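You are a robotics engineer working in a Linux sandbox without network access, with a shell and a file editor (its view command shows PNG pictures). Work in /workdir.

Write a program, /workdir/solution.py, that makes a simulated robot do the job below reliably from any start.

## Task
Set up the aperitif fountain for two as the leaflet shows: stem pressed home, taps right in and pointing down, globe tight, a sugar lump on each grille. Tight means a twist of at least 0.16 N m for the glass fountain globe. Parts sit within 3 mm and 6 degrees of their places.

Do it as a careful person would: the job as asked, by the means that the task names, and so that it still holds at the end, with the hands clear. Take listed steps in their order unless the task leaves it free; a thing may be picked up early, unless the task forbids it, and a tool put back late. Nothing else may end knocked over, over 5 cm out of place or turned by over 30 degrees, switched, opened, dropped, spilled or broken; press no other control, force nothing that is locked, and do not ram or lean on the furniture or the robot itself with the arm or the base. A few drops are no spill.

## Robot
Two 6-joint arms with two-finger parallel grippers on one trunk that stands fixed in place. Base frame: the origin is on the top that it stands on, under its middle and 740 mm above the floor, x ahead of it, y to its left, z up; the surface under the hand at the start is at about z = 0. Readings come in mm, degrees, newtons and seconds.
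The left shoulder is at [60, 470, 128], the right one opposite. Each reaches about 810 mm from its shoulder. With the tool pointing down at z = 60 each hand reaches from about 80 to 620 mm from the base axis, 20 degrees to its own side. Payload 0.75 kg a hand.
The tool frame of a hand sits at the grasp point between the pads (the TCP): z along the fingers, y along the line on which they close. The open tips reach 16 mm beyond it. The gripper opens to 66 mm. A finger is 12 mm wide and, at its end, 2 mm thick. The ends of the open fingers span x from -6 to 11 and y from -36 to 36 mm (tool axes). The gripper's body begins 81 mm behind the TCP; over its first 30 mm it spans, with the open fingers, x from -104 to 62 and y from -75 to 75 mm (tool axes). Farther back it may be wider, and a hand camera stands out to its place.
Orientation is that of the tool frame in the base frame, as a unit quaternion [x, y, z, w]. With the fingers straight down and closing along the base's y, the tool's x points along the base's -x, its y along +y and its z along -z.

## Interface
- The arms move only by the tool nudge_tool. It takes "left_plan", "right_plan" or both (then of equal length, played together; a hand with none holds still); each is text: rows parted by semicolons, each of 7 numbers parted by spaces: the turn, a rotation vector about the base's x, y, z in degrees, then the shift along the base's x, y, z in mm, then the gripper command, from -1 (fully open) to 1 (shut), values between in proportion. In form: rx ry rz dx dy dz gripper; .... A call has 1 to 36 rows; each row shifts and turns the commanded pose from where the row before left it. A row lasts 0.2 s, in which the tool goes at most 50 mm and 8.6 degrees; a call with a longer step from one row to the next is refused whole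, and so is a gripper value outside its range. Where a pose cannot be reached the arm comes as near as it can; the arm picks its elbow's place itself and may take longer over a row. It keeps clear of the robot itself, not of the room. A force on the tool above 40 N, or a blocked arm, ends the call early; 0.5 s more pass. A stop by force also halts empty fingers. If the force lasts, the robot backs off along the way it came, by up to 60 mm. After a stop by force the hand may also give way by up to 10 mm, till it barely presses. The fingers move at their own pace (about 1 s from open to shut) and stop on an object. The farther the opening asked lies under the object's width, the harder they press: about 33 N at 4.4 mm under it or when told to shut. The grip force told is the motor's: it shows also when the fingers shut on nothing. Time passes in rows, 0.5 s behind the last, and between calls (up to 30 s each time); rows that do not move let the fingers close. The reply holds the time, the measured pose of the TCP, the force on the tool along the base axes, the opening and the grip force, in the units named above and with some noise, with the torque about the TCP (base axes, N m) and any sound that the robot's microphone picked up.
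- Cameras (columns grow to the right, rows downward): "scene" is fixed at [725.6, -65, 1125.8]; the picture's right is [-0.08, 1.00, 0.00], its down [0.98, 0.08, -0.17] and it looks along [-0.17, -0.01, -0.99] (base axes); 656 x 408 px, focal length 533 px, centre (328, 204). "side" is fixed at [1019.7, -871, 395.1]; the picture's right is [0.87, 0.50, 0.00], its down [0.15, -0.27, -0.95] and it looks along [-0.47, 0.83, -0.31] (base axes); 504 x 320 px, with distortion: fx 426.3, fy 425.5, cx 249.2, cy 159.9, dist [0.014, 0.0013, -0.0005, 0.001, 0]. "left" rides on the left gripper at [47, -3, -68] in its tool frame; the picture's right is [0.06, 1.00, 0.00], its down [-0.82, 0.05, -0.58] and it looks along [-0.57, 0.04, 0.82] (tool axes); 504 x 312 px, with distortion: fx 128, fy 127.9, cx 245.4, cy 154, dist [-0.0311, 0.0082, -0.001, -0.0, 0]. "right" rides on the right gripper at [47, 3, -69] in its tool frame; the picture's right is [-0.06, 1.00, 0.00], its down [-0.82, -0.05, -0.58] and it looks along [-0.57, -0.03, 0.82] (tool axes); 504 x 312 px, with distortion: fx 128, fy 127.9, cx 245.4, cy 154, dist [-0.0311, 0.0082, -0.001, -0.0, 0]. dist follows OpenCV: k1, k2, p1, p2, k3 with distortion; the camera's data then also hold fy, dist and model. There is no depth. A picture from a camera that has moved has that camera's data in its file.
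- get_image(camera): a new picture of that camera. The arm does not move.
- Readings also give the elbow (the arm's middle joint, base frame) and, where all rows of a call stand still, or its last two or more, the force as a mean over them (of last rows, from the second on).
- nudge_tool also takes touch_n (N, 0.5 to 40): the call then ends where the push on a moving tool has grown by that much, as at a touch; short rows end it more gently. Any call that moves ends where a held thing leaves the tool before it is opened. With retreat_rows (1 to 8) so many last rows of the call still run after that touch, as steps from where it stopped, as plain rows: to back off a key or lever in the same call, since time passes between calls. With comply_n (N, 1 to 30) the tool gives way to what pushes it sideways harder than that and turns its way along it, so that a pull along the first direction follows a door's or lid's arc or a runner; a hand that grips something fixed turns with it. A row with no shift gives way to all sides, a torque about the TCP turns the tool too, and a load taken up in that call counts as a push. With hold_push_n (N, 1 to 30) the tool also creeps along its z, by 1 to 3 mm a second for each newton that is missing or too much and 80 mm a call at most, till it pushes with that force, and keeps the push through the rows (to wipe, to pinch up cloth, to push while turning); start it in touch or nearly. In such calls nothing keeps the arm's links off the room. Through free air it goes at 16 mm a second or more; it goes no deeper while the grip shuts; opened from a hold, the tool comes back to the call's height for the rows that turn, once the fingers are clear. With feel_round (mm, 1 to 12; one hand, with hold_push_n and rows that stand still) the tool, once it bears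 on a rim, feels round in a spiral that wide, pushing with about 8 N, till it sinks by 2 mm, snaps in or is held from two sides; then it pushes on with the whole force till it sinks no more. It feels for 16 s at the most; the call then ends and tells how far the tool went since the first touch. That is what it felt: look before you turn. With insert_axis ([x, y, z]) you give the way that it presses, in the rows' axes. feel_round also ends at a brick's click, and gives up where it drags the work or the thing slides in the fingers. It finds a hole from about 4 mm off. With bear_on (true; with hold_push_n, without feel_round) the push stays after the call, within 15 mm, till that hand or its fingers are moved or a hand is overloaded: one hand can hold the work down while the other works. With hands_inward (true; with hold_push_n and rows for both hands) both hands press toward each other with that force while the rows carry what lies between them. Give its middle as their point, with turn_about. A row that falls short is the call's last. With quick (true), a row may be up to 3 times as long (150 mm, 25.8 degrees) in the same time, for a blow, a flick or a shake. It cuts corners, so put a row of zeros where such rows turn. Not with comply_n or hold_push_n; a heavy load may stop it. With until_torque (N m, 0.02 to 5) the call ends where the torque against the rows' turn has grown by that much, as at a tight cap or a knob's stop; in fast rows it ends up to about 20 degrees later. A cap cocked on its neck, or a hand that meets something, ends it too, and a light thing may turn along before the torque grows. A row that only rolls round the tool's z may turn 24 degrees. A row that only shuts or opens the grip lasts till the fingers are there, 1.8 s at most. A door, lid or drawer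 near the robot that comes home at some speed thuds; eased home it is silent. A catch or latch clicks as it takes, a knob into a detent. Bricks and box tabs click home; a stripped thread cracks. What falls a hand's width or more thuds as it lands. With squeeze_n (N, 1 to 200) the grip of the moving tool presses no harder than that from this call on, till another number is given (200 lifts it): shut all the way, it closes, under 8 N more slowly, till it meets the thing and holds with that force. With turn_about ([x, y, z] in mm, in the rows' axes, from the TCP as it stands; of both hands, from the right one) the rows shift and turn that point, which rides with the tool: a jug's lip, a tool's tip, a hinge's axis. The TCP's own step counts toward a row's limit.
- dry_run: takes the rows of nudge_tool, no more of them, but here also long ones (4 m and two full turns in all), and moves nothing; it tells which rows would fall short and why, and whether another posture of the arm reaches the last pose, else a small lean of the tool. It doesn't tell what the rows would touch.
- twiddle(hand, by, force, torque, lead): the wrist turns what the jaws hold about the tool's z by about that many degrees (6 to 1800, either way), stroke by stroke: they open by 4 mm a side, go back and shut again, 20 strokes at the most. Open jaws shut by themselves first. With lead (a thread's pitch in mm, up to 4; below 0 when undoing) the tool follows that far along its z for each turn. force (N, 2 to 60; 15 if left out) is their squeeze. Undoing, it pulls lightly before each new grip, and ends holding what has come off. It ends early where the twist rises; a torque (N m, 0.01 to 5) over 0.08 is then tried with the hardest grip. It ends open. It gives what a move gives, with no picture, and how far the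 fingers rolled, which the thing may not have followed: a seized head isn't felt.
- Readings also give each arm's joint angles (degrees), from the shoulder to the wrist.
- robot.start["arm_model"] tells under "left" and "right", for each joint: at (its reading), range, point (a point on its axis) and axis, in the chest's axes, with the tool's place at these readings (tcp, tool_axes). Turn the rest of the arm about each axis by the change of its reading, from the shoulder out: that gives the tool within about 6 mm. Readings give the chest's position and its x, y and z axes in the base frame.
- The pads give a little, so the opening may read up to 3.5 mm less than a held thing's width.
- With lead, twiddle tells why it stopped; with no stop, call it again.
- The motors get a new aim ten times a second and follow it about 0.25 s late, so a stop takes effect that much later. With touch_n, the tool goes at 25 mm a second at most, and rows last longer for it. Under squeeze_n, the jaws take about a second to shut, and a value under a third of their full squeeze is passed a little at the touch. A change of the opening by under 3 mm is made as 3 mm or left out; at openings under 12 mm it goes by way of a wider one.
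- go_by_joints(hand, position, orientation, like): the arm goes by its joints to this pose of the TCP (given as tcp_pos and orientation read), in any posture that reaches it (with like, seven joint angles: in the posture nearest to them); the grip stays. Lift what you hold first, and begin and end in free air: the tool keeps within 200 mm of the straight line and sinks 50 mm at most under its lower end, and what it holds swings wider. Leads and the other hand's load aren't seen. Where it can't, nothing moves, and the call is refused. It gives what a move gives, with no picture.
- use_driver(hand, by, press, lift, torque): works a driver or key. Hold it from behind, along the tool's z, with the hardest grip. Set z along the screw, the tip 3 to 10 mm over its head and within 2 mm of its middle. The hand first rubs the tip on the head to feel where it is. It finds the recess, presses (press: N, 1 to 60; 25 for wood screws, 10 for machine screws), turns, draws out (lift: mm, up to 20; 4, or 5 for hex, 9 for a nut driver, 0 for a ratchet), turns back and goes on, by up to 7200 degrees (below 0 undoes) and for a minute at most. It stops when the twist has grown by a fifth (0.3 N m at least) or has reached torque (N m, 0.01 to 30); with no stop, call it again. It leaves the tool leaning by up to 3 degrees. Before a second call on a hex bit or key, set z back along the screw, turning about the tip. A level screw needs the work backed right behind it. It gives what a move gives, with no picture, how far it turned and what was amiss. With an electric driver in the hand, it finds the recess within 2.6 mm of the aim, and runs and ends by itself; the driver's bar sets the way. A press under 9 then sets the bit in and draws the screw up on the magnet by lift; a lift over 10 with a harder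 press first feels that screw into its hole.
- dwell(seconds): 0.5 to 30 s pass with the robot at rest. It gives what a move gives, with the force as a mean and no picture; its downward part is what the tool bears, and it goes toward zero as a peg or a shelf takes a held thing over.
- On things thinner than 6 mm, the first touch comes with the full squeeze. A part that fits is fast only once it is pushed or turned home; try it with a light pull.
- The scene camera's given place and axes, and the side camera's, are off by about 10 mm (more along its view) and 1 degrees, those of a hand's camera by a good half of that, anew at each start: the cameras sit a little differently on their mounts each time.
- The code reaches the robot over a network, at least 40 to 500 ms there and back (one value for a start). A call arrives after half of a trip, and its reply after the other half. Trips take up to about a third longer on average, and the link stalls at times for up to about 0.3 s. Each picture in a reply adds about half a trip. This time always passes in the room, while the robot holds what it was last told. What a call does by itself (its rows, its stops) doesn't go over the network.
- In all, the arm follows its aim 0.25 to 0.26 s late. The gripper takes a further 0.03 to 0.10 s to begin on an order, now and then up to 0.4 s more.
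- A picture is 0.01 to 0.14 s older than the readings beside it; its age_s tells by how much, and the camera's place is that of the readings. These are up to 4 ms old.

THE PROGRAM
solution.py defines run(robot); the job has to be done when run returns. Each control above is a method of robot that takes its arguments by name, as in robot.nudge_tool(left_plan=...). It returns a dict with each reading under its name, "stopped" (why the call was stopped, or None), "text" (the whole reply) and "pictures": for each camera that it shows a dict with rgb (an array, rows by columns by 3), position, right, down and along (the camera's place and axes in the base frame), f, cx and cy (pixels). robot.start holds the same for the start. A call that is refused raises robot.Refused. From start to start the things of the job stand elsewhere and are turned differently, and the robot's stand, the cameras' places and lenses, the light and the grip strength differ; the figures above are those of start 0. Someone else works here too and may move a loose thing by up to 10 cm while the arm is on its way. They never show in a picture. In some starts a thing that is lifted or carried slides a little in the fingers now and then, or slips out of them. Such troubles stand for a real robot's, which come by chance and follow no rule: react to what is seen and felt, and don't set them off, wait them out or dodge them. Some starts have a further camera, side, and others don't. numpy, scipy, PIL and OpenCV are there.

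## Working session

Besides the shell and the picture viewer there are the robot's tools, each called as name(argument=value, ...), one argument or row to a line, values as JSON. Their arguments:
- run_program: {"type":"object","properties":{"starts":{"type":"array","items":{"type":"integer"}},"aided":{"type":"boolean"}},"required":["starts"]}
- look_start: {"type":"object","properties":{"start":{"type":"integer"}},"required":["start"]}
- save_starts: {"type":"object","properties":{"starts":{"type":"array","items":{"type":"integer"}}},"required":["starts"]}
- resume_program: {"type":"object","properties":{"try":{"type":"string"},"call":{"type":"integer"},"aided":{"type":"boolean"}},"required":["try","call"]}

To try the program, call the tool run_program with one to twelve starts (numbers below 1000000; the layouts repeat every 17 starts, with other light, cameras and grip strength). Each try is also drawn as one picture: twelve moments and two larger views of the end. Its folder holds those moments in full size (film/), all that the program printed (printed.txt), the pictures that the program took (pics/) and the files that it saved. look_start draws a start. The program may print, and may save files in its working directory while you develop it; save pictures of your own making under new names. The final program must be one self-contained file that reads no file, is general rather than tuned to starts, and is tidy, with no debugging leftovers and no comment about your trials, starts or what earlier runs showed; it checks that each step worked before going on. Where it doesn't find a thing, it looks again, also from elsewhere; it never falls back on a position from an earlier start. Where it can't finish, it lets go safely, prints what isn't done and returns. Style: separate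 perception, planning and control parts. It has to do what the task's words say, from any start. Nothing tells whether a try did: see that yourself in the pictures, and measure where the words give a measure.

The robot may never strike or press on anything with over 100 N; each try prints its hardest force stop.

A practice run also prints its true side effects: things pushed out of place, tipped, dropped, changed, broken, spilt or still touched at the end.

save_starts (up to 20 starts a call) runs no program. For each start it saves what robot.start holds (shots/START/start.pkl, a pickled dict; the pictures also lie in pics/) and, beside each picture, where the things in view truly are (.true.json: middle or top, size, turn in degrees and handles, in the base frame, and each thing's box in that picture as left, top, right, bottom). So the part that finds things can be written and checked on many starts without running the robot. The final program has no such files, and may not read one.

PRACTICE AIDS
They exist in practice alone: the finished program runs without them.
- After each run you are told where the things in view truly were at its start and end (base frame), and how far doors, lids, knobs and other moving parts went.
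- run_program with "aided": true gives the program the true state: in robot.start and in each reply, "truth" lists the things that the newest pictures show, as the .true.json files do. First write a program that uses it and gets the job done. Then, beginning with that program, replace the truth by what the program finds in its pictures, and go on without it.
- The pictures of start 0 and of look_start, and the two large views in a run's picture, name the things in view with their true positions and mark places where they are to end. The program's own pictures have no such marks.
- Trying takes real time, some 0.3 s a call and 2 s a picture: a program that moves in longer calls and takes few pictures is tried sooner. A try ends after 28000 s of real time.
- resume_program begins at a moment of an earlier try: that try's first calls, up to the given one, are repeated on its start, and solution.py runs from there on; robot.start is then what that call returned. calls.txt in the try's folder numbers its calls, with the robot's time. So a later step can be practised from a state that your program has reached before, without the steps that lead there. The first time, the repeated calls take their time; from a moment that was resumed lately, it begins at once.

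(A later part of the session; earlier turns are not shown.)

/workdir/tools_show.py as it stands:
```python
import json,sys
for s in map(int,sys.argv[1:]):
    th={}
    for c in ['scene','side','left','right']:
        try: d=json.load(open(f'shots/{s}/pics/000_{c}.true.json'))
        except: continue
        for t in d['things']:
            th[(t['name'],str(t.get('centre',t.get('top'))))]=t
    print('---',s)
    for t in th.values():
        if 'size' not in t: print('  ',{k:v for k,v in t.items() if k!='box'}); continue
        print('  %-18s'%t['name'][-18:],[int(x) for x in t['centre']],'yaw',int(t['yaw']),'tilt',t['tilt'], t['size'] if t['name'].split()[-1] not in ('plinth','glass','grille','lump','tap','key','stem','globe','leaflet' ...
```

```bash
cd /workdir && cat src/10_grasp.py src/11_hand.py
```

```text
PAD_X = 2.0         # the middle of the pads along the tool's x
HOVER = 19.0        # how far before the mouth of its seat a carried part first stops
BACK_OFF = 38.0     # how far behind a grip the open hand begins and ends


def opening_for(width, taking=True):
    return min(width + (15 if taking else 8), Tool.OPEN)


@functools.cache
def grips(kind):
    """The ways to take a thing: TCP poses in its axes, the widths held, the pinches' middles, and costs."""
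    turns = (turn(Z, [0, 180])[:, None] @ turn(Y, np.arange(0, 360, 10))).reshape(-1, 4, 4)
    found = []
    for (middle, axis, width, cost), depth in itertools.product(kind.pinches, (3, 7, 11)):
        poses = frame(middle, axis, Z if abs(axis[2]) < 0.7 else X) @ turn(X, 90) @ turns @ shift([-PAD_X, 0, -depth])
        for gap, back, needed in ((width + 3.5, 0, 0), *((opening_for(width), back, 1.5) for back in (0, 10, 22))):
            balls = gripper_balls(gap)
            room = kind.shape.clearance(apply(poses @ shift(-back * Z), balls[:, :3])) - balls[:, 3]
            poses = poses[np.all(room > needed + (balls[:, 4] > 2) * 3, 1)]
        found.extend((pose, width, middle, cost + (depth - 3) ** 2 / 130) for pose in poses)
    return [np.array(column) for column in zip(*found)]


class Stop:
    """Tool poses at which a thing might be taken or left, each with the ways to and from it."""

    def __init__(self, space, poses, way, taking, watched=None):
        """poses has a row for each grip; way is the thing's shift to or from there, watched a point to keep in view."""
        self.space, self.taking = space, taking
        self.joints = space.postures(np.stack([poses, poses @ shift(-BACK_OFF * Z), shift(way) @ poses]))
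        self.costs = np.max(space.strain(self.joints) * np.array([1, 0.7, 0.7])[:, None, None], 0)
        if watched is not None:
            aside = angle_between(apply(inverse(poses), watched) - EYE, GAZE)
            self.costs += np.clip((aside - 36) / 10, 0, 1.5)

    def best(self, row, width, least_slack=0):
        """The cost and the column of the best pose in a row that keeps clear of everything."""
        columns = np.argsort(self.costs[row])[:80]
        there, behind, under_way = self.joints[:, row, columns]
        opened = self.space.slack(np.stack([there, (2 * there + behind) / 3, behind]), opening_for(width, self.taking)).min(0)
        slack = np.minimum(opened, self.space.slack(under_way, width))
        costs = np.where(slack > least_slack, self.costs[row, columns] + np.square(np.maximum(7 - slack, 0) / 6), np.inf)
        return costs.min(), columns[costs.argmin()]


@dataclasses.dataclass
class Transfer:
    """How one hand takes a thing to a goal. The thing's axes are first changed to alike ones."""
    cost: float
    side: str = None
    alike: np.ndarray = None
    grip: np.ndarray = None     # the TCP in the thing's axes
    middle: np.ndarray = None   # the point between the pads, in the tool's axes
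    width: float = None
    goal: np.ndarray = None
    lift: np.ndarray = None     # the thing's first shift


def plan_transfer(space, kind, pose, goals, way, lift=45 * Z, limit=np.inf):
    """The best way for one arm to take a thing from its pose to one of some goals, which it nears from way."""
    poses, widths, middles, costs = grips(kind)
    ends = (goals[:, None] @ kind.alike).reshape(-1, 4, 4)
    take = Stop(space, pose @ kind.alike @ poses[:, None], lift, True)
    leave = Stop(space, ends @ poses[:, None], way, False, apply(goals[0], FITS[kind].tip) if len(goals) == 1 else None)
    least = costs + take.costs.min(1) + leave.costs.min(1)
    best = Transfer(limit)
    for row in np.argsort(least):
        if least[row] >= best.cost - 0.15:
            break
        taking, variant = take.best(row, widths[row])
        if costs[row] + taking + leave.costs[row].min() < best.cost:
            leaving, end = leave.best(row, widths[row])
            if costs[row] + taking + leaving < best.cost:
                turned = kind.alike[end % len(kind.alike)]
                best = Transfer(costs[row] + taking + leaving, space.side, kind.alike[variant] @ inverse(turned),
                                turned @ poses[row], apply(inverse(poses[row]), middles[row]), widths[row],
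                                goals[end // len(kind.alike)], lift)
    return best


def plan_either(room, part, pose, goals, way, lift=45 * Z):
    """The best transfer of a part from a pose to one of some goals, by either hand."""
    best = Transfer(np.inf)
    for side in SIDES:
        plan = plan_transfer(Space(room, side, [part], alone=True), part.kind, pose, goals, way, lift, best.cost)
        best = plan if plan.side else best
    return best


def approach(seat):
    return seat.way() * (FITS[seat.kind].depth + HOVER)


def plan_seating(room, part, pose, seat):
    return plan_either(room, part, pose, seat.pose()[None], approach(seat))


def plan_leaving(room, side, part, goals, way):
    """The best of some goals for a part as it lies in a hand: the cost, the goal, and the part's alike axes for it."""
    kind, space = part.kind, Space(room, side, alone=True)
    ends = (goals[:, None] @ kind.alike).reshape(-1, 4, 4)
    watched = apply(goals[0], FITS[kind].tip) if len(goals) == 1 else None
    cost, end = Stop(space, (ends @ inverse(part.local))[None], way, False, watched).best(0, space.tool.gap + 1, -1)
    return cost, goals[end // len(kind.alike)], inverse(kind.alike[end % len(kind.alike)])


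def free_spots(room, part):
    """Spots on the table or a board with room for a part, near each arm and between them."""
    grid = GRID[::3, ::3]
    grid = grid + Z * room.ground(grid)[..., None]
    free = (grid[..., 0] > 200) & (grid[..., 0] < room.front - 60)
    free &= cv2.morphologyEx(grid[..., 2], cv2.MORPH_GRADIENT, disc(1)) == 0
    for shape, pose in room.clutter + [(body.shape, body.pose()) for body in room.bodies if body is not part and body.known]:
        for height in (7, 35):
            free[free] = shape.clearance(apply(inverse(pose), grid[free] + height * Z)) > 6
    roomy = 3 * CELL * cv2.distanceTransform(free.astype(np.uint8), cv2.DIST_L2, 5) - part.shape.radius
    merit = np.minimum(roomy, 40) + 3 * np.minimum(roomy, 8)
    return np.array([grid.reshape(-1, 3)[(merit - norm(grid - wish) / 8).argmax()]
                     for wish in ([450, 330, 0], [450, -330, 0], [370, 130, 0], [370, -130, 0])])


def plan_laying_down(room, side, part):
    """A pose on a free spot for a held part, firmly lying if that can be, and the part's alike axes for it."""
    spots = shift(free_spots(room, part))[:, None]
    for ups in (part.kind.rests, part.kind.ups, [part.pose()[2, :3]]):
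        goals = (spots @ lying_poses(part.kind, 20, ups)).reshape(-1, 4, 4)
        cost, goal, alike = plan_leaving(room, side, part, goals, 25 * Z)
        if cost < 12:
            return goal, alike
    return None, None


def plan_detour(room, part, seat):
    """A transfer that lays a part down elsewhere or otherwise, so that a hand can then take it to a seat."""
    best = Transfer(np.inf)
    for spot in sorted(free_spots(room, part), key=lambda spot: norm(spot - part.middle())):
        for rest in shift(spot) @ lying_poses(part.kind, 45, part.kind.rests):
            plan = plan_either(room, part, part.pose(), rest[None], 25 * Z)
            if plan.cost < best.cost:
                plan.cost += plan_seating(room, part, rest, seat).cost
                best = plan if plan.cost < best.cost else best
        if best.cost < 4:
            break
    return best


def plan_plinth(room, plinth):
    """A transfer that slides the plinth to where the arms reach both of its ends well; None if it may stay."""
    spaces = [Space(room, side, [plinth], alone=True) for side in SIDES]
    steps = np.array([(x, y, 0, 0, 0, angle) for x in range(-40, 1, 10) for y in range(-40, 41, 10)
                      for angle in range(-24, 25, 8) if np.hypot(x, y) < 43], float)
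    goals = nudged(plinth.pose(), steps)
    bearings = np.array([*range(-110, 111, 20)])
    slants = turn(Z, bearings)[:, None] @ turn(Y, [225, 230]) @ HALF_TURN[:, None, None]
    tools = (HALF_TURN @ shift([RING_X, 0, 112]))[:, None, None, None] @ slants
    past_the_stem = np.square(np.maximum(np.abs(bearings) - 90, 0) / 20)[:, None]
    left, right = (np.minimum((space.strain(space.postures(goals[:, None, None, None, None] @ tools)) + past_the_stem).min((2, 3, 4)), 8)
                   for space in spaces)
    costs = (left + right[:, ::-1]).min(1) + np.where(steps.any(1), 0.7 + norm(steps) / 90, 0)
    outline = np.column_stack([rounded(250, 120, (45, 29)), np.full(28, 4)])
    rim = np.vstack([along(a, b, 8) for a, b in zip(outline, np.roll(outline, 1, 0))])
    rim = np.vstack([rim, rim + 14 * Z])

    def clearance(step):
        points = apply(nudged(plinth.pose(), step), rim)
        return min(shape.clearance(apply(inverse(pose), points)).min() for shape, pose in spaces[0].obstacles)

    for i in np.argsort(costs):
        if not steps[i].any():
            return None
        if all(clearance(share * steps[i]) > min(clearance(0 * steps[i]) - 1, 12) for share in (1, 0.66, 0.33)):
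            plan = plan_either(room, plinth, plinth.pose(), goals[[i]], 0 * Z, 0 * Z)
            if plan.side:
                return plan
    return None


def plan_stroke(space, pose, choices, costs):
    """The longest turn, clockwise about the z of a pose, that one of some grips allows.

    Gives that grip as it is at the beginning, and the angle.
    """
    step, count = 6, 60
    turned = turn(Z, -step * np.arange(count)) @ choices[:, None]
    joints = space.postures(pose @ turned)
    good = space.strain(joints) < 1.3
    good[good] = space.slack(joints[good], Tool.OPEN) > 5
    onward = good & np.roll(good, -1, 1) & (np.abs(np.roll(joints, -1, 1) - joints).max(2) < 3 * step)
    runs = np.cumprod([np.roll(onward, -i, 1) for i in range(20)], 0)
    strains = np.minimum(space.strain(joints), 9)
    merit = sum(run * (1 - 0.4 * np.roll(strains, -i, 1)) for i, run in enumerate(runs)) - 8 * costs[:, None]
    row, first = np.unravel_index(merit.argmax(), merit.shape)
    return turned[row, first], step * runs[:, row, first].sum()


# ======================================================================================
# Control
# ======================================================================================

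class Trouble(Exception):
    """A step did not go as planned."""


class Hand:
    """Drives one arm and its gripper.

    Friction gives each joint some play: the command has to lead by a certain angle before the joint
    follows. That lead is known roughly for either direction and is learned from every free move.
    The joints are springs, so a further lead makes the hand push.
    """

    PARKED = np.array([0, -20, 100, 0, 90, 0.0])
    PLAY = np.array([0.14, 0.78, 0.42, 0.2, 0.22, 0.3])
    STIFFNESS = np.array([170, 270, 400, 62, 65, 10]) * RAD * 1000   # N mm for each degree

    def __init__(self, robot, room, side, pair):
        self.robot, self.room, self.side, self.pair = robot, room, side, pair
        self.tool = room.tools[side]
        self.linkage = self.tool.parent
        self.arm = self.linkage.arm
        self.command, self.command_sure = self.linkage.joints, False
        self.opening = Tool.OPEN
        self.pinch = np.zeros(3)                        # the point between the pads at which it holds
        self.match = 0.0                                # how well its camera has shown what it holds
        self.heard = ""
        self.learned = np.zeros((2, 6))
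        self.weight = 0.0                               # of what it carries, in N
        self.push = np.zeros(3)                         # the force that it is to exert ...
        self.push_point = np.zeros(3)                   # ... at this point in the tool's axes
        self.reply = robot.start

    def levers(self, joints, point):
        """How a point in the tool's axes moves with each joint, in mm for a radian, as columns."""
        motions = self.arm.joint_twists(joints) / RAD
        return motions[:3] + np.cross(motions[3:].T, apply(self.arm.tcp(joints), point)).T

    def leads(self, joints):
        """The leads at which the joints begin to move down and up, as two rows."""
        forearm, wrist, tcp = (self.levers(joints, p)[2] / 1000 for p in (
            apply(inverse(self.arm.tcp(joints)), place(self.arm.links(joints)[2])), -Z * self.arm.tool, np.zeros(3)))
        sag = forearm * [0, 1.2, 0, 0, 0, 0] + wrist * [0, 1.3, 0.3, 0, 0, 0] + tcp * [0, 1.0, 0.6, 2.7, 1.0, 0]
        play = self.PLAY + np.abs(sag) * [0, 0.3, 0.3, 0, 0, 0]
        load = self.push @ self.levers(joints, self.push_point) + self.weight * tcp * 1000
        return sag + load / self.STIFFNESS + np.outer([-1, 1], play) + self.learned

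    def note(self, reply):
        """Takes in a reply; tells whether the robot stopped early, after which it commands both arms to where they are."""
        self.reply = reply
        self.heard += str(reply.get("heard", ""))
        self.room.read(reply)
        for hand in self.pair.values() if reply["stopped"] else ():
            hand.command, hand.command_sure = hand.linkage.joints, False
        if "out of reach" in reply["text"]:
            self.command_directly(self.linkage.joints)
            raise Trouble(f"the {self.side} hand cannot reach that far")
        return bool(reply["stopped"])

    def command_directly(self, joints):
        """Lets the robot itself go to a posture, which also tells its exact command."""
        pose = self.arm.tcp(joints)
        self.command, self.command_sure = joints, False
        with contextlib.suppress(self.robot.Refused):
            self.command_sure = not self.note(self.robot.go_by_joints(
                hand=self.side, position=place(pose).tolist(), like=np.insert(joints, 2, 0).tolist(),
                orientation=Rotation.from_matrix(pose[:3, :3]).as_quat().tolist()))

    def send(self, commands, **options):
        """Plays joint commands, one a row; tells whether the robot stopped early."""
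        commands = np.vstack([self.command, commands])
        poses = self.arm.tcp(commands)
        far, turned = distance(poses[1:], poses[:-1])
        parts = 1 + np.maximum(far / 46, turned / 8).astype(int)
        commands = np.vstack([np.linspace(a, b, n + 1)[1:] for a, b, n in zip(commands, commands[1:], parts)])
        grip = 1 - 2 * self.opening / Tool.OPEN
        for first in range(0, len(commands), 36):
            poses = self.arm.tcp(np.vstack([self.command, commands[first:first + 36]]))
            rows = np.roll(difference(poses[1:], poses[:-1]), 3, 1)
            plan = "; ".join(" ".join(f"{value:.4f}" for value in (*row, grip)) for row in rows)
            if self.note(self.robot.nudge_tool(**{self.side + "_plan": plan}, **options)):
                return True
            self.command = commands[first:first + 36][-1]
        return False

    def follow(self, path, speed, free=True, **options):
        """Moves the true joints along a path at that many mm a row, easing in and out.

        After a free move the command eases back into the play, so that the joints do not creep on.
        """
        start = self.linkage.joints
        path = np.vstack([start, np.asarray(path) - self.linkage.offsets])
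        poses = self.arm.tcp(path)
        lengths = np.maximum(distance(poses[1:], poses[:-1])[0], norm(np.diff(path, axis=0) * [9, 9, 7, 5, 5, 4]))
        marks = np.concatenate([[0], np.cumsum(lengths + 1e-6)])
        count = 1 + int(marks[-1] / speed + 0.7)
        paces = np.minimum(1, np.minimum(np.arange(count) + 1, count - np.arange(count)) / 2.5)
        targets = np.stack([np.interp(np.cumsum(paces) / paces.sum() * marks[-1], marks, q) for q in path.T], 1)
        down, up = self.leads(start)
        lean = np.clip((self.command - start - down) / np.maximum(up - down, 0.1), 0, 1)
        commands, run = [], np.zeros(6)
        for target, step in zip(targets, np.diff(np.vstack([start, targets]), axis=0)):
            lean = np.clip(lean + step / 0.04, 0, 1)
            run = np.where(run * step > 0, run + step, step)
            down, up = self.leads(target)
            commands.append(target + down + lean * (up - down))
        aim = commands[-1]
        if free:
            commands += [aim, aim, aim + (0.5 - lean) * (up - down) * [0, 0.6, 0.5, 0, 0, 0]]
        stopped = self.send(commands, **options)
        if free and not stopped:
            self._learn(aim, run)
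        return stopped

    def _learn(self, aim, run):
        """Moves the leads of the direction in which each joint last ran toward those that it needed."""
        surplus = np.clip(aim - self.linkage.joints - self.leads(self.linkage.joints), -0.7, 0.7)
        news = np.where(np.outer([-1, 1], run) > 0.1, surplus * [0.35, 0.5, 0.3, 0.2, 0.2, 0.2], 0)
        self.learned += news + 0.4 * news[::-1]
        middle, half = self.learned.mean(0), np.diff(self.learned, axis=0)[0] / 2
        self.learned = middle + np.outer([-1, 1], np.clip(half, -0.5 * self.PLAY, 0.6 * self.PLAY))

    def postures(self, poses):
        """The true joint angles that bring the true TCP to each of some poses in turn."""
        like = self.linkage.joints + self.linkage.offsets
        path = self.arm.nearest(inverse(self.linkage.stand) @ poses @ inverse(self.linkage.rest @ self.tool.local), like)
        if not np.abs(np.diff(np.vstack([like, path]), axis=0)).max() < 25:
            raise Trouble(f"the {self.side} hand cannot reach that far")
        return path

    def glide(self, goal, speed=12, **options):
        """Moves the TCP straight to a pose."""
        now = self.tool.pose()
        far, turned = distance(goal, now)
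        shares = np.linspace(0, 1, 2 + int(far / 8 + turned / 3))[1:]
        return self.follow(self.postures(nudged(now, np.outer(shares, difference(goal, now)))), speed, **options)

    def travel(self, goal, speed=40):
        """Goes round all that is in the way to a pose of the TCP, or to a posture."""
        space = Space(self.room, self.side)
        posture = goal if goal.ndim == 1 else space.postures(goal)
        path = None if np.isnan(posture[0]) else space.route(posture, max(self.tool.gap, self.opening))
        if path is None:
            raise Trouble(f"the {self.side} hand finds no way")
        if self.follow(path, speed) or f"{self.side} forearm leant" in self.reply["text"]:
            raise Trouble(f"the {self.side} arm met something on its way")
        if not self.command_sure and space.slack(posture, self.tool.gap, True) > 15:
            self.command_directly(self.command)

    def settle(self, goal, tolerance, point=np.zeros(3), weights=np.eye(3), tries=4):
        """Corrects the pose till a point in the tool's axes misses by less than the tolerance; gives the miss.

        The shoulder, which has most play, is left out of corrections that hardly need it.
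        """
        for left in range(tries, -1, -1):
            now, joints = self.tool.pose(), self.linkage.joints + self.linkage.offsets
            miss = np.concatenate([weights @ (apply(goal, point) - apply(now, point)), 0.4 * difference(goal, now)[3:]])
            if norm(miss) < tolerance or not left:
                return norm(miss)
            rows = np.vstack([weights @ self.levers(joints, point) * RAD, 0.4 * self.arm.joint_twists(joints)[3:] / RAD])
            step = np.linalg.solve(rows.T @ rows + 0.002 * np.eye(6), rows.T @ miss)
            rows[:, 1] = 0
            without = np.linalg.solve(rows.T @ rows + 0.002 * np.eye(6), rows.T @ miss)
            if self.follow([joints + (without if norm(rows @ without - miss) < 0.6 * tolerance else step)], 6):
                raise Trouble(f"the {self.side} hand met something")

    def press(self, goal, way, point, most, force=0.0, lead=2.5):
        """Feels its way to a pose from the side of way, pushing harder where it sticks, up to some force.

        It ends early at a sound. Gives how far a point in the tool's axes still is from its goal.
        """
        def height():
            return (apply(self.tool.pose(), point) - apply(goal, point)) @ way

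        self.push_point, self.heard, gap = point, "", self.tool.gap
        for _ in range(30):
            before = height()
            if before < 0.3 or self.heard:
                break
            self.push = -force * way
            if self.glide(shift(way * (before - lead)) @ goal, 3, free=False) or abs(self.tool.gap - gap) > 2.5:
                raise Trouble(f"what the {self.side} hand pressed came loose in its fingers")
            if before - height() < 0.6:
                if force >= most:
                    break
                force = min(force + max(1.5, most / 6), most)
        return height()

    def back_off(self):
        self.glide(self.tool.pose() @ shift(-BACK_OFF * Z), 8, free=False)

    def relax(self):
        """Stops pushing and stays where it is."""
        self.push = np.zeros(3)
        easy = self.linkage.joints + self.leads(self.linkage.joints).mean(0)
        self.send([(self.command + easy) / 2, easy])

    def set_jaws(self, opening, squeeze=200):
        self.opening = opening
        self.send([self.command], squeeze_n=squeeze)
        for _ in range(3):
            if opening < 1 and self.reply[self.side + "_gripper_force"] > 1 or abs(self.tool.gap - opening) < 2.5:
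                break
            self.send([self.command] * 2)
```

```bash
cd /workdir && cat exp/common.py build.sh tr.sh dev.py; cat zz.py; ls; ls runs
```

```text
import pickle,time,traceback,os,io
np.set_printoptions(precision=2,suppress=True,linewidth=200)
def things_of(e): return e['truth'] if isinstance(e['truth'],list) else e['truth']['things']
KINDS={k.name:k for k in (PLINTH,LEAFLET,STEM,GLASS,GRILLE,LUMP,TAP,KEY,GLOBE,*BOARDS)}
BY_WORD=dict(stem=STEM,glass=GLASS,grille=GRILLE,lump=LUMP,tap=TAP,key=KEY,globe=GLOBE)
OUT=[]
def say(*a):
    s=' '.join(('%.2f'%x if isinstance(x,(float,np.floating)) else str(x)) for x in a)
    open('trace.txt','a').write(s+'\n')
class Spy:
    """dev wrapper: counts and logs calls"""
    def __init__(s,robot): s.r=robot; s.start=robot.start; s.Refused=robot.Refused; s.n=0; s.log=[]; s.truth=None
    def __getattr__(s,name):
        def call(**k):
            r=getattr(s.r,name)(**k); s.n+=1
            if 'truth' in r and name=='get_image': s.truth=things_of(r)
            s.log.append((s.n,name,k,{a:b for a,b in r.items() if a not in('pictures',)}))
            if name!='get_image':
                extra=[l for l in r['text'].split('\n') if not l.startswith(('left_','right_','t:','chest'))]
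                extra=[l for l in extra if l.strip()]
                extra=[l for l in extra if 'joints allow' not in l]
                if extra or r.get('stopped'): say('  #',s.n,extra)
            return r
        return call
class Pk(pickle.Pickler):
    def persistent_id(s,o):
        if isinstance(o,Spy): return 'robot'
        if isinstance(o,Kind) and o.name in KINDS: return 'k'+o.name
        if isinstance(o,Shape):
            for k in KINDS.values():
                if o is k.shape: return 's'+k.name
        if isinstance(o,type) and o.__name__ in globals() and globals()[o.__name__] is o and o.__module__==Kind.__module__: return 'c'+o.__name__
    def reducer_override(s,o):
        if type(o).__module__==Kind.__module__ and not isinstance(o,type) and hasattr(o,'__dict__') and not callable(o):
            return object.__new__,(type(o),),{k:v for k,v in o.__dict__.items() if k not in('prepare','place_plinth','tints','standout','colours','greenery','hues')}
        return NotImplemented
def unpk(f,robot):
    class U(pickle.Unpickler):
        def persistent_load(s,i):
            return robot if i=='robot' else KINDS[i[1:]] if i[0]=='k' else KINDS[i[1:]].shape if i[0]=='s' else globals()[i[1:]]
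    return U(open(f,'rb') if isinstance(f,str) else f).load()
def checkpoint(w,tag,*more):
    os.makedirs('ck',exist_ok=True); Pk(open('ck/%04d_%s.pkl'%(w.robot.n,tag),'wb')).dump((w.robot.n,w,*more)); say('== checkpoint',w.robot.n,tag)
def overlay(room,P,n):
    os.makedirs('ov',exist_ok=True); k=2.4
    im=cv2.resize(np.clip(P.rgb[...,::-1],0,255).astype(np.uint8),None,fx=k,fy=k,interpolation=cv2.INTER_CUBIC)
    P.pose=room.cameras[P.camera].pose()
    for b in room.bodies:
        if b.known and b.kind is not LEAFLET:
            for p in Edges(P,b.shape,b.pose(),room.blockers(P.camera,b),spacing=3).pixels:
                cv2.circle(im,(int(((p[0]+.5)*k-.5)*16),int(((p[1]+.5)*k-.5)*16)),14,(0,255,0) if b.seen() else (0,0,255) if b.match else (255,0,255),-1,cv2.LINE_AA,4)
    cv2.imwrite('ov/%04d_%s.jpg'%(n,P.camera),im,[1,80])
def snapshot(w,P):
    import zlib
    os.makedirs('st',exist_ok=True); f=io.BytesIO(); Q=copy.copy(P); Q.rgb=P.rgb.astype(np.uint8)
    Pk(f).dump((w.room,Q,w.robot.truth)); open('st/%04d_%s.z'%(w.robot.n,P.camera),'wb').write(zlib.compress(f.getvalue(),1))
def unsnap(fn):
    import zlib
    room,P,truth=unpk(io.BytesIO(zlib.decompress(open(fn,'rb').read())),None); P.rgb=P.rgb.astype(np.float32)
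    return room,P,truth
def look(w,camera,bodies=None):
    t=time.time(); P=w.photograph(camera); snapshot(w,P); w.room.see(P,bodies)
    say('  look',w.robot.n,camera,' '.join('%s:%.2f'%(b.kind.name.split()[-1],b.match) for b in w.room.bodies if b.match is not None and b.known),'(%.1fs)'%(time.time()-t))
    overlay(w.room,P,w.robot.n); return P
Scout.look=look
def traced(cls,name,fn):
    f=getattr(cls,name)
    def g(*a,**k):
        r=f(*a,**k); fn(r,*a,**k); return r
    setattr(cls,name,g)
def state(h):
    r=h.reply; s=h.side
    return 'F',np.array(r[s+'_contact_force']),'T',np.array(r[s+'_ft_torque']),'gap',h.tool.gap,'sur',h.command-h.linkage.joints-h.leads(h.linkage.joints).mean(0)
traced(Hand,'glide',lambda r,h,goal,*a,**k:say('    glide',h.robot.n,h.side[0],'miss',difference(h.tool.pose(),goal).round(1),'push',float(norm(h.push)),*state(h)))
traced(Hand,'settle',lambda r,h,goal,*a,**k:say('    settle',h.robot.n,h.side[0],'%.1f'%r,difference(h.tool.pose(),goal).round(1)))
traced(Hand,'travel',lambda r,h,goal,*a,**k:say('    travel',h.robot.n,h.side[0],'q',h.linkage.joints.round(0),'miss',difference(h.tool.pose(),goal).round(1) if goal.ndim>1 else ''))
traced(Hand,'set_jaws',lambda r,h,*a,**k:say('    jaws',h.robot.n,a,'gap',h.tool.gap,'grip',h.reply[h.side+'_gripper_force']))
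def true_of(w,part):
    c=[t for t in w.robot.truth or [] if 'size' in t and not t['name'].startswith('board') and t['name'].split()[-1]==part.kind.name.split()[-1]]
    if not c: return 'no truth'
    t=min(c,key=lambda t:norm(t['centre']-part.middle())); return t['centre'],t['yaw'],t['tilt'],'est',part.middle(),float(heading(part.pose()[:3,0])),float(angle_between(part.pose()[:3,2],Z))
def rel(part,seat): return difference(inverse(seat.pose())@part.pose()@shift(FITS[part.kind].tip),shift(FITS[part.kind].tip))
def nm(k): return k.name.split()[-1]
def before(cls,name,fn):
    f=getattr(cls,name)
    def g(*a,**k):
        fn(*a,**k); return f(*a,**k)
    setattr(cls,name,g)
def timed(name):
    f=globals()[name]
    def g(*a,**k):
        t=time.process_time(); r=f(*a,**k); t=time.process_time()-t
        if t>4: say('    slow',name,'%.0fs'%t)
        return r
    globals()[name]=g
for _n in ('plan_seating','plan_detour','plan_plinth','plan_view','plan_stroke','fit_lying','fit_held','plan_laying_down'): timed(_n)
before(Job,'advance',lambda w:checkpoint(w,'next'))
before(Job,'recover',lambda w:checkpoint(w,'recover'))
traced(Scout,'survey',lambda r,w:[say('survey',b.kind.name,b.known,*true_of(w,b)) for b in w.room.bodies if b.kind not in BOARDS])
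traced(Scout,'fit',lambda r,w,part,views:say('  fit',w.robot.n,nm(part.kind),r,part.match,*true_of(w,part)))
traced(Job,'choose',lambda r,w,seats:say('choose',nm(r[0].kind),r[2].side,'cost',r[2].cost,'width',r[2].width,*(['tilt',float(angle_between((r[2].goal@r[2].grip)[:3,2],-Z)),'xup',float((r[2].goal@r[2].grip)[2,0])] if r[2].side else [])))
before(Worker,'drag',lambda w,tr:say('drag',tr.side,tr.cost,difference(tr.goal,w.plinth.pose())[[0,1,5]]))
traced(Worker,'drag',lambda r,w,tr:say('dragged',difference(tr.goal,w.plinth.pose())[[0,1,5]],*true_of(w,w.plinth)))
traced(Worker,'lift',lambda r,w,part,tr:say('lifted',w.robot.n,nm(part.kind),difference(inverse(part.local),tr.grip).round(1),part.match,*true_of(w,part)))
traced(Worker,'measure',lambda r,w,hand,part:say('  measured',w.robot.n,*true_of(w,part)))
traced(Hand,'press',lambda r,h,*a,**k:say('  pressed',h.robot.n,'left',r,'push',float(norm(h.push)),h.heard))
traced(Worker,'insert',lambda r,w,hand,part,seat:say('inside',w.robot.n,rel(part,seat)))
traced(Worker,'press_home',lambda r,w,hand,part,seat:say('home',w.robot.n,rel(part,seat),r))
traced(Worker,'put_down',lambda r,w,hand,part,*a:say('put down',w.robot.n,*true_of(w,part)))
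traced(Job,'confirm',lambda r,w,seat,*a:say('CONFIRMED',w.robot.n,nm(seat.kind),rel(seat.part,seat),*true_of(w,seat.part),'plinth',*true_of(w,w.plinth)))
traced(Worker,'stroke',lambda r,w,hand,seat,*a:say('stroke',w.robot.n,r[0],'h',float(seat.height(w.room.of_kind(GLOBE)[0])),*true_of(w,w.room.of_kind(GLOBE)[0])[:2],*true_of(w,w.plinth)[:2]))
_print=print
SAID=[]
def print(*a):
    say('!!!!',*a); _print(*a); SAID.append(a)
    if SAID[-3:]==[a]*3 or len(SAID)>7: raise RuntimeError('dev stop')
def run(robot):
    spy=Spy(robot); t=time.time()
    try:
        if robot.start['t']>0:
            spy.n,w=unpk(open('/workdir/exp/resume.txt').read().split()[0],spy); w.room.read(robot.start)
            w.prepare=w.place_plinth=lambda:None
            if 'recover' in open('/workdir/exp/resume.txt').read(): w.recover()
        else: w=Job(spy)
        main(w)
        say('END',[nm(s.kind) for s in w.seats if not s.done],'calls',spy.n,'real %.0f cpu %.0f'%(time.time()-t,time.process_time()))
    except Exception as e:
        say(traceback.format_exc())
        if "dev stop" not in str(e): _print(traceback.format_exc()[-700:])
    pickle.dump(spy.log,open('log.pkl','wb'))
def main(w): w.run()
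#!/bin/bash
# ./build.sh [dev files...] -> solution.py
cd /workdir; cat $(ls src/[0-9][0-9]_*.py | LC_ALL=C sort) "$@" > solution.py; python3 -m py_compile solution.py && wc -l solution.py
#!/bin/bash
# ./tr.sh RUN START [width] : short trace
grep -v "^    glide\|^  look\|^    travel\|^    settle\|^    jaws\|^== check\|^survey" /workdir/runs/$1_start$2/trace.txt | grep -v "stops so far\|^  File\|^    [~^a-z]*[~^]" | sed 's/  */ /g; s/\.0\([],]\)/\1/g; s/\.00 / /g' | cut -c1-${3:-170}
import glob,pickle,sys,time,json,os
for _f in sorted(glob.glob('/workdir/src/[0-9][0-9]_*.py')): exec(compile(open(_f).read(),_f,'exec'))
np.set_printoptions(precision=2,suppress=True,linewidth=200)
def load(p): return pickle.load(open(p,'rb'))
def start_of(s): return load(f'/workdir/shots/{s}/start.pkl')
def sheet(tiles,cols,fn='/workdir/v/a.jpg'):
    tiles=list(tiles)
    while len(tiles)%cols: tiles.append(tiles[0]*0)
    cv2.imwrite(fn,np.vstack([np.hstack(tiles[i:i+cols]) for i in range(0,len(tiles),cols)]),[1,88])
def zoom(P,uv,half,size,marks=(),gamma=0.85,label=''):
    size=np.broadcast_to(size,2); k=size[0]/(2*half); M=np.array([[k,0,size[0]/2-uv[0]*k],[0,k,size[1]/2-uv[1]*k]])
    im=cv2.warpAffine(P.rgb[...,::-1],M,tuple(int(s) for s in size),flags=cv2.INTER_CUBIC)
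    im=np.ascontiguousarray((255*(np.clip(im,0,255)/255.)**gamma).astype(np.uint8))
    for pts,col in marks:
        for p in np.asarray(pts).reshape(-1,2)@M[:,:2].T+M[:,2]:
            if np.all(np.abs(p)<5000): cv2.circle(im,(int(p[0]*16),int(p[1]*16)),18,col,-1,cv2.LINE_AA,4)
    cv2.putText(im,str(label),(4,16),0,0.5,(0,0,255),1)
    return im
def tcp_read(r,h):
    T=shift(r[h+'_tcp_pos']); T[:3,:3]=Rotation.from_quat(r[h+'_orientation']).as_matrix(); return T
def load_common():
    g=globals(); src=open('/workdir/exp/common.py').read().replace("open('trace.txt','a').write(s+'\\n')","pass"); src=src[:src.index('_print=print')]
    exec(compile(src,'common','exec'),g)
def snaps(run): return sorted(glob.glob(f'/workdir/runs/{run}/st/*.z'))
def snap(run,n): return unsnap(max(f for f in snaps(run) if int(f.split('/')[-1][:4])<=n))
# python3 zz.py KIND half run:n ... : zoom on the body of that kind nearest to the view axis, after the look
exec(open('/workdir/dev.py').read()); load_common()
tiles=[]; kind=BY_WORD.get(sys.argv[1],PLINTH); H=float(sys.argv[2])
for a in sys.argv[3:]:
    run,n=a.split(':'); run=run if '_' in run else run.replace('.','_start'); room,P,T=snap(run,int(n)); room.see(P); P.pose=room.cameras[P.camera].pose()
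    g=min(room.of_kind(kind),key=lambda b:norm(b.middle()-place(P.pose))*(1+angle_between(b.middle()-place(P.pose),P.pose[:3,2])/60))
    uv=P.project(g.middle()); half=P.focal[0]*H/norm(g.middle()-place(P.pose))
    marks=[(Edges(P,b.shape,b.pose(),room.blockers(P.camera,b)).pixels,(0,0,255) if b is g else (0,200,0)) for b in room.bodies if b.known and b.kind is not LEAFLET]
    marks+=[(Edges(P,sh,po).pixels,(255,255,0)) for t in room.tools.values() for sh,po in t.fingers()]
    if os.environ.get('ONE'): tiles.append(zoom(P,uv,half,int(os.environ['ONE']),marks,label='%s %s %s'%(a,P.camera,g.match and round(g.match,2)))); continue
    tiles+=[zoom(P,uv,half,340,label='%s %s %s'%(a,P.camera,g.match and round(g.match,2))),zoom(P,uv,half,340,marks)]
sheet(tiles,min(len(tiles),1400//tiles[0].shape[0]))
__pycache__
a1.py
a2.py
ba.py
build.sh
crop.py
d1.py
d2.py
d3.py
dev.py
exp
f1.py
f2.py
fit1.py
fit2.py
fit3.py
fit4.py
fit5.py
fit6.py
fit_finger.py
g1.py
g2.py
g3.py
g4.py
g5.py
g6.py
g7.py
g8.py
h1.py
h2.py
h3.py
ov.py
parts_dev.py
pics
rect.py
runs
shapes_dev.py
shots
solution.py
src
src_ctx4
src_ctx6
start0
sub.py
t1.py
t10.py
t2.py
t3.py
t4.py
t5.py
t6.py
t7.py
t8.py
t9.py
tools_show.py
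tr.sh
v
zz.py
002_start0
003_start16
004_start3
005_start16
006_start16
007_start0
008_start2
009_start3
010_start2
011_start3
011_start5
012_start3
013_start3
014_start20
014_start3
014_start37
015_start5
016_start3
016_start4
016_start9
017_start9
018_start9
019_start9
020_start9
022_start0
022_start1
022_start12
022_start7
023_start0
023_start1
023_start12
023_start2
024_start1
024_start2
024_start3
024_start5
```

```bash
cd /workdir && ls runs/024_start1 && ./tr.sh 024 1 200 | tail -75; cat sub.py; cat t9.py; for i in $(seq 0 16); do python3 tools_show.py $i | cut -c1-150 | head -30 > /tmp/l$i.txt; done; cat /tmp/l7.txt
```

```text
calls.txt
ck
film
film.png
log.pkl
ov
pics
printed.txt
solution.py
st
trace.txt
choose tap None cost inf width None
 slow plan_detour 35s
!!!! Trouble: no hand can take the tap to its place.
 fit 455 tap True 0.57 [524, 248, 18] 93 15 est [516.38 255.49 17.91] 92.61 14.70
choose tap None cost inf width None
 slow plan_detour 11s
lifted 464 tap [-0.2 0.9 -0.2 -2. -0.9 -1.6] 0.55 [524, 247, 58] 95 15 est [516. 254.69 58.78] 94.50 14.40
 pressed 474 left 4.79 push 1.50 
put down 477 [475, 326, 40] 90 16 est [468.32 333.41 17.55] 89.99 15.24
 fit 481 tap True 0.52 [475, 326, 18] 90 15 est [468.17 331.67 20.03] 89.66 15.59
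choose tap left cost 2.72 width 11.30 tilt 45.83 xup 0.12
lifted 493 tap [-0.2 1. 0.6 -0.2 -0.1 -0.3] 0.63 [476, 328, 63] 91 15 est [469.14 334.94 63.24] 90.85 15.07
 measured 501 [532, -62, 160] 16 1 est [525.21 -56.7 159.04] 15.62 0.50
 pressed 511 left -0.55 push 0 
inside 511 [11.45 -0.49 -0.98 -0.08 -0.17 -0.15]
 pressed 523 left 5.69 push 6 
home 523 [ 0.69 0.42 -1.13 0.17 -0.36 0.29] False
CONFIRMED 528 tap [ 0.22 -0.59 0.09 0.51 1.68 0.21] [511, -67, 159] 16 2 est [503.93 -62.2 158.85] 16.73 1.80 plinth [471, -79, 19] -163 0 est [463.14 -73.82 19.28] -163.20 0.24
 fit 533 key True 0.55 [409, -442, 23] -176 0 est [ 402.22 -437.3 21.96] 5.04 0.99
 fit 538 key True 0.53 [588, 366, 23] -85 0 est [580.57 373.97 22.41] 90.86 0.54
choose key right cost 0.44 width 27.40 tilt 39.88 xup 0.64
lifted 547 key [-0.3 -0.3 0.3 1.5 0.7 -1.3] 0.54 [407, -442, 66] -175 0 est [ 399.61 -437.59 63.06] -172.68 1.37
 measured 555 [403, -98, 196] -166 4 est [393.95 -93.88 194.65] -164.65 2.12
 pressed 566 left -0.93 push 1.50 
inside 566 [-0.5 -0.19 9.57 0.01 0.01 -0.03]
 pressed 577 left 3.32 push 12 
home 577 [-0.62 -1.56 -1.68 -0.53 -0.09 -0.14] False
CONFIRMED 582 key [ 0.01 -0.32 0.54 -0.24 0.22 0.05] [402, -97, 176] -165 2 est [394.26 -92.44 174.85] -165.31 1.87 plinth [471, -79, 19] -163 0 est [463.09 -73.65 19.28] -162.98 0.24
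choose key left cost 2.84 width 27.40 tilt 59.58 xup -0.86
lifted 593 key [-1.2 1.2 2.4 0.7 -0.1 0.7] 0.41 [587, 367, 66] -85 2 est [582.68 375.17 66.49] 90.60 1.59
 measured 606 [536, -55, 198] -159 1 est [530.81 -55.12 196.19] 16.46 1.87
 pressed 616 left 1.05 push 3 
inside 616 [ 0.71 -0.66 11.55 -0.41 0.16 0.46]
 pressed 624 left 15.68 push 12 
home 624 [ 1.8 -0.13 10.68 -0.17 0.18 0.22] False
 # 626 ['heard: thud, thud']
 # 627 ['heard: thud, thud, thud, thud']
!!!! Trouble: the key does not sit right.
 fit 643 key False None [402, -97, 176] -165 2 est [ 377.48 -552.5 8.09] 18.21 90.02
 fit 654 key False None [402, -97, 176] -165 2 est [473.45 93.25 18.41] -29.34 72.56
 fit 660 key False None [402, -97, 176] -165 2 est [434.52 349.67 15.21] 69.99 113.34
 fit 667 key False None [402, -97, 176] -165 2 est [ 228.04 -324.05 7.99] 0 90.00
 fit 674 key False None [402, -97, 176] -165 2 est [514.58 51.03 14.14] 66.79 31.16
 fit 679 key True 0.57 [402, -97, 176] -165 2 est [556.18 -10.97 16.92] 109.17 153.73
choose key None cost inf width None
 slow plan_detour 8s
!!!! Trouble: no hand can take the key to its place.
 fit 687 key True None [402, -97, 176] -165 2 est [563.66 -17.32 13.32] 131.65 146.62
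choose key None cost inf width None
 slow plan_detour 8s
!!!! Trouble: no hand can take the key to its place.
 fit 695 key True 0.47 [402, -97, 176] -165 2 est [556.44 -5.1 15.28] 0.07 175.75
choose key None cost inf width None
 slow plan_detour 7s
!!!! Trouble: no hand can take the key to its place.
Traceback (most recent call last):
<run_path>.Trouble: no hand can take the key to its place

During handling of the above exception, another exception occurred:

Traceback (most recent call last):
RuntimeError: dev stop

import glob
def sub(a,b,count=1):
    fs=[f for f in sorted(glob.glob('/workdir/src/[0-9]*.py')) if a in open(f).read()]
    assert len(fs)==1,(len(fs),a)
    s=open(fs[0]).read(); assert s.count(a)==count,(s.count(a),a); open(fs[0],'w').write(s.replace(a,b))
exec(open('/workdir/t8.py').read().split("if __name__")[0].replace("        elif 'leaflet' in n","        elif n.startswith('board'): room.add(BOARDS['globe' in n],pose,sg)\n        elif 'leaflet' in n").replace("shift([*move,0])@pose","nudged(pose,move)").replace("move=(0,0)","move=np.zeros(6)").replace("for c in ['scene','side','left','right']:\n        try: d=json.load(open(f'/workdir/shots/{s}/","for c,u in itertools.product(['scene','side','left','right'],(s,s+17)):\n        try: d=json.load(open(f'/workdir/shots/{u}/").replace("            r=[]\n","            r=[]; room.bodies=[b for b in room.bodies if b.kind not in BOARDS]\n"))
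for s in eval(sys.argv[1]):
    room,pl=make_room(s); t=time.time(); tr=plan_plinth(room,pl); step=difference(tr.goal,pl.pose()) if tr else np.zeros(6)
    print(s,place(pl.pose())[:2],round(heading(pl.pose()[:3,0])),'step',step[[0,1,5]],tr and (tr.side,round(tr.cost,1)),'%.1fs'%(time.time()-t))
    o,P=evaluate(s,step)
    def best(res): return min(float(x.split('(')[0]) for r in res for x in r.split('/'))
    print('      ',' '.join('%s %s'%(k[-5:],'|'.join(res[0].replace(' ','') for res in v)) for k,v in o.items()),flush=True)
--- 7
  le fountain plinth [489, 93, 19] yaw 166 tilt 0 
  aperitif glass     [632, -49, 45] yaw 103 tilt 15 
  sugar grille       [582, -254, 16] yaw -72 tilt 0 
  sugar lump         [569, -330, 14] yaw 57 tilt 0 
  brass fountain tap [495, -188, 18] yaw 58 tilt 15 
  black tap key      [488, -64, 23] yaw 143 tilt 0 
  aperitif glass     [539, 284, 49] yaw -87 tilt 0 
  sugar grille       [644, 374, 14] yaw 132 tilt 19 
  sugar lump         [623, 510, 14] yaw 14 tilt 0 
  brass fountain tap [514, 450, 18] yaw -174 tilt 15 
  black tap key      [520, 350, 23] yaw -20 tilt 0 
  fountain stem      [437, 326, 23] yaw 75 tilt 92 
  ass fountain globe [280, -157, 47] yaw -109 tilt 103 
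  f fountain leaflet [192, 162, 133] yaw 80 tilt 0 
  ith fountain globe [506, -204, 15] yaw 86 tilt 0 
  with fountain stem [504, 410, 15] yaw 86 tilt 0 
```

```bash
cd /workdir && grep -l -i "tap" exp/*.py; grep -H "snap\|click" runs/*/trace.txt | cut -c1-140; ls exp; grep -n "tap" runs/01[5-9]*/trace.txt runs/020*/trace.txt | grep -v "look\|survey" | cut -c1-150 | head -20; ls runs/024_start1/ck; grep -n "glide 5[12][0-9]" runs/024_start1/trace.txt | cut -c1-150
```

```text
exp/common.py
exp/gather.py
runs/012_start3/trace.txt:  # 38 STOP None ["left joints allow a turn about the tool's z of: [270.0, -70.0]", 'the right forearm leant on so
runs/013_start3/trace.txt:  # 56 ['heard: snap']
runs/016_start3/trace.txt:  # 39 ['heard: snap']
runs/016_start3/trace.txt:home [ 1.99 -2.45 -0.46 -0.69 -0.3   0.16] snap
runs/016_start4/trace.txt:  # 35 ['heard: snap']
runs/016_start4/trace.txt:home [-0.89 -0.76  0.77 -0.04 -0.07  0.43] snap
runs/016_start9/trace.txt:  # 43 ['heard: snap']
runs/016_start9/trace.txt:home [ 1.14 -2.59 -0.68 -0.29 -0.68  0.18] snap
runs/023_start0/trace.txt:  # 61 ['heard: snap']
runs/023_start0/trace.txt:  pressed 61 left 4.73 push 20.00 snap
runs/023_start1/trace.txt:  # 45 ['heard: snap']
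runs/023_start1/trace.txt:  pressed 45 left 4.23 push 20.00 snap
runs/023_start12/trace.txt:  # 62 ['heard: snap']
runs/023_start12/trace.txt:  pressed 62 left 3.82 push 20.00 snap
runs/023_start2/trace.txt:  # 51 ['heard: snap']
runs/023_start2/trace.txt:  pressed 51 left 4.81 push 20.00 snap
runs/024_start1/trace.txt:  # 51 ['heard: snap']
runs/024_start1/trace.txt:  pressed 51 left 3.45 push 20.00 snap
runs/024_start2/trace.txt:  # 58 ['heard: snap']
runs/024_start2/trace.txt:  pressed 58 left 4.90 push 20.00 snap
runs/024_start3/trace.txt:  # 67 ['heard: snap']
runs/024_start3/trace.txt:  pressed 67 left 5.03 push 20.00 snap
runs/024_start5/trace.txt:  # 45 ['heard: snap']
runs/024_start5/trace.txt:  pressed 45 left 4.55 push 15.00 snap
a1.py
b1.py
common.py
gather.py
jit.py
jit2.py
resume.txt
s1.py
s2.py
skip.txt
runs/016_start3/trace.txt:3:['plinth', 'glass', 'grille', 'lump', 'tap', 'key', 'glass', 'grille', 'lump', 'tap', 'key', 'stem', 'globe', 'globe', 'st
runs/016_start3/trace.txt:7:tap 0.58 [537.0, -297.0, 28.0] -90.00 1 est [ 534.84 -297.82   33.46] -90.27 178.81
runs/016_start3/trace.txt:12:tap 0.71 [484.0, 411.0, 18.0] -60.00 15 est [483.42 409.1   20.31] -59.95 15.00
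runs/016_start3/trace.txt:70:== checkpoint 49 tap
runs/016_start3/trace.txt:75:inspected tap [537.0, -297.0, 28.0] -90.00 1 est [ 535.98 -297.67   28.9 ] -89.65 1.47
runs/016_start3/trace.txt:80:inspected tap [484.0, 411.0, 18.0] -60.00 15 est [483.57 411.21  18.31] -60.53 14.15
runs/016_start3/trace.txt:131:== checkpoint 97 tap
runs/016_start3/trace.txt:133:NO PLAN tap
runs/016_start4/trace.txt:3:['plinth', 'glass', 'grille', 'lump', 'tap', 'key', 'glass', 'grille', 'lump', 'tap', 'key', 'stem', 'globe', 'stem', 'glo
runs/016_start4/trace.txt:7:tap 0.50 [508.0, -281.0, 18.0] -109.00 15 est [ 505.64 -280.08   15.67] -109.54 12.89
runs/016_start4/trace.txt:12:tap 0.61 [510.0, 326.0, 24.0] 168.00 2 est [507.7  329.08  21.21] 171.52 8.54
runs/016_start4/trace.txt:68:== checkpoint 45 tap
runs/016_start4/trace.txt:73:inspected tap [508.0, -281.0, 18.0] -109.00 15 est [ 508.07 -281.33   18.46] -108.50 14.43
runs/016_start4/trace.txt:78:inspected tap [510.0, 326.0, 24.0] 168.00 2 est [508.77 326.79  24.02] 167.96 2.06
runs/016_start4/trace.txt:135:== checkpoint 108 tap
runs/016_start4/trace.txt:137:NO PLAN tap
runs/016_start9/trace.txt:3:['plinth', 'glass', 'grille', 'lump', 'tap', 'key', 'glass', 'grille', 'lump', 'tap', 'key', 'stem', 'globe', 'globe', 'st
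runs/016_start9/trace.txt:7:tap 0.51 [458.0, -356.0, 18.0] 50.00 15 est [ 459.71 -352.86   21.03] 49.91 13.02
runs/016_start9/trace.txt:12:tap 0.51 [530.0, 245.0, 18.0] -90.00 15 est [530.33 247.86  27.8 ] -94.68 9.84
runs/016_start9/trace.txt:69:== checkpoint 53 tap
0007_next.pkl
0056_next.pkl
0107_next.pkl
0143_next.pkl
0189_next.pkl
0212_next.pkl
0222_recover.pkl
0226_next.pkl
0286_next.pkl
0328_next.pkl
0354_next.pkl
0387_next.pkl
0438_next.pkl
0438_recover.pkl
0443_next.pkl
0447_recover.pkl
0451_next.pkl
0477_next.pkl
0528_next.pkl
0582_next.pkl
0633_recover.pkl
0638_next.pkl
0679_recover.pkl
0683_next.pkl
0687_recover.pkl
0691_next.pkl
604:    glide 510 l miss [ 1.2 -0.  -0.9  0.1 -0.1 -0.2] push 0.00 F [ 5.6 -5.6 -0.3] T [-0.01  0.04  0.  ] gap 11.10 sur [ 0.28 -1.64  0.92 -0.36 -0.
605:    glide 511 l miss [ 1.  -0.3 -0.9 -0.  -0.2 -0.1] push 0.00 F [ 7.1 -7.2  0. ] T [ 0.06  0.08 -0.01] gap 11.10 sur [ 0.31 -1.51  0.84 -0.29 -0.
608:    glide 512 l miss [ 1.2  0.3 -0.   0.1 -0.2 -0.1] push 0.00 F [ 6.9 -7.1  0.3] T [ 0.1   0.13 -0.07] gap 11.10 sur [ 0.33 -1.43  0.73 -0.16 -0.
609:    glide 513 l miss [ 1.7  0.6 -0.1  0.1 -0.2 -0.1] push 0.00 F [ 7.2 -7.   0.8] T [ 0.08  0.12 -0.05] gap 11.10 sur [ 0.3  -1.47  0.84 -0.1  -0.
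610:    glide 514 l miss [ 1.5  0.4 -0.   0.1 -0.2 -0.1] push 0.00 F [ 7.2 -7.7  0.3] T [ 0.1   0.12 -0.03] gap 11.10 sur [ 0.33 -1.31  0.66 -0.08 -0.
611:    glide 515 l miss [ 1.2  0.4  0.1  0.2 -0.3 -0.1] push 0.00 F [ 6.4 -8.   0.5] T [ 0.08  0.13 -0.03] gap 11.10 sur [ 0.26 -1.5   0.87 -0.05 -0.
612:    glide 516 l miss [ 1.4  0.6  0.2  0.  -0.3 -0. ] push 0.00 F [ 6.7 -6.9  0.2] T [ 0.11  0.08 -0.09] gap 11.10 sur [ 0.31 -1.28  0.42  0.02 -0.
613:    glide 517 l miss [ 1.   0.6 -0.  -0.1 -0.3 -0. ] push 0.00 F [ 8.1 -8.   0.4] T [ 0.09  0.1  -0.04] gap 11.10 sur [ 0.25 -1.09  0.1  -0.15  0.
614:    glide 518 l miss [ 1.7  1.3 -0.2  0.  -0.2  0.2] push 0.00 F [10.3 -9.8  0.7] T [0.1  0.11 0.02] gap 11.10 sur [ 0.33 -1.17  0.22  0.1   0.6  
615:    glide 519 l miss [ 2.5  1.6 -0.3 -0.2 -0.1  0.6] push 0.00 F [ 10.4 -10.4  -0.8] T [ 0.03 -0.01  0.01] gap 11.10 sur [ 0.37 -1.17  0.03  0.41 
616:    glide 520 l miss [ 2.6  1.7 -0.3 -0.2 -0.2  0.4] push 1.50 F [ 0.1  3.  -4.1] T [-0.01  0.03  0.05] gap 11.10 sur [ 0.37  1.33 -0.75  0.38  0.
617:    glide 521 l miss [ 2.5  1.5 -0.3 -0.1 -0.3  0.4] push 3.00 F [-1.1  7.5 -3.4] T [-0.11 -0.1   0.01] gap 11.10 sur [ 0.37  1.34 -0.74  0.39  0.
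618:    glide 522 l miss [ 2.6  1.4 -0.3  0.  -0.3  0.3] push 4.50 F [ 2.9  7.  -2.4] T [-0.11 -0.09  0.04] gap 11.10 sur [ 0.36  1.22 -0.6   0.41  0.
619:    glide 523 l miss [ 2.2  1.7  0.1  0.3 -0.3  0.3] push 6.00 F [12.7 -4.3 -3.2] T [ 0.06 -0.08  0.11] gap 11.10 sur [ 0.28 -0.92 -0.28  0.67  0.
623:    glide 526 l miss [ 0.7  0.3  1.7 -0.  -0.3  0.1] push 0.00 F [ 4.7 -7.2  1.9] T [0.1  0.02 0.  ] gap 20.10 sur [-0.15 -1.11  0.5   0.44 -0.08 
```

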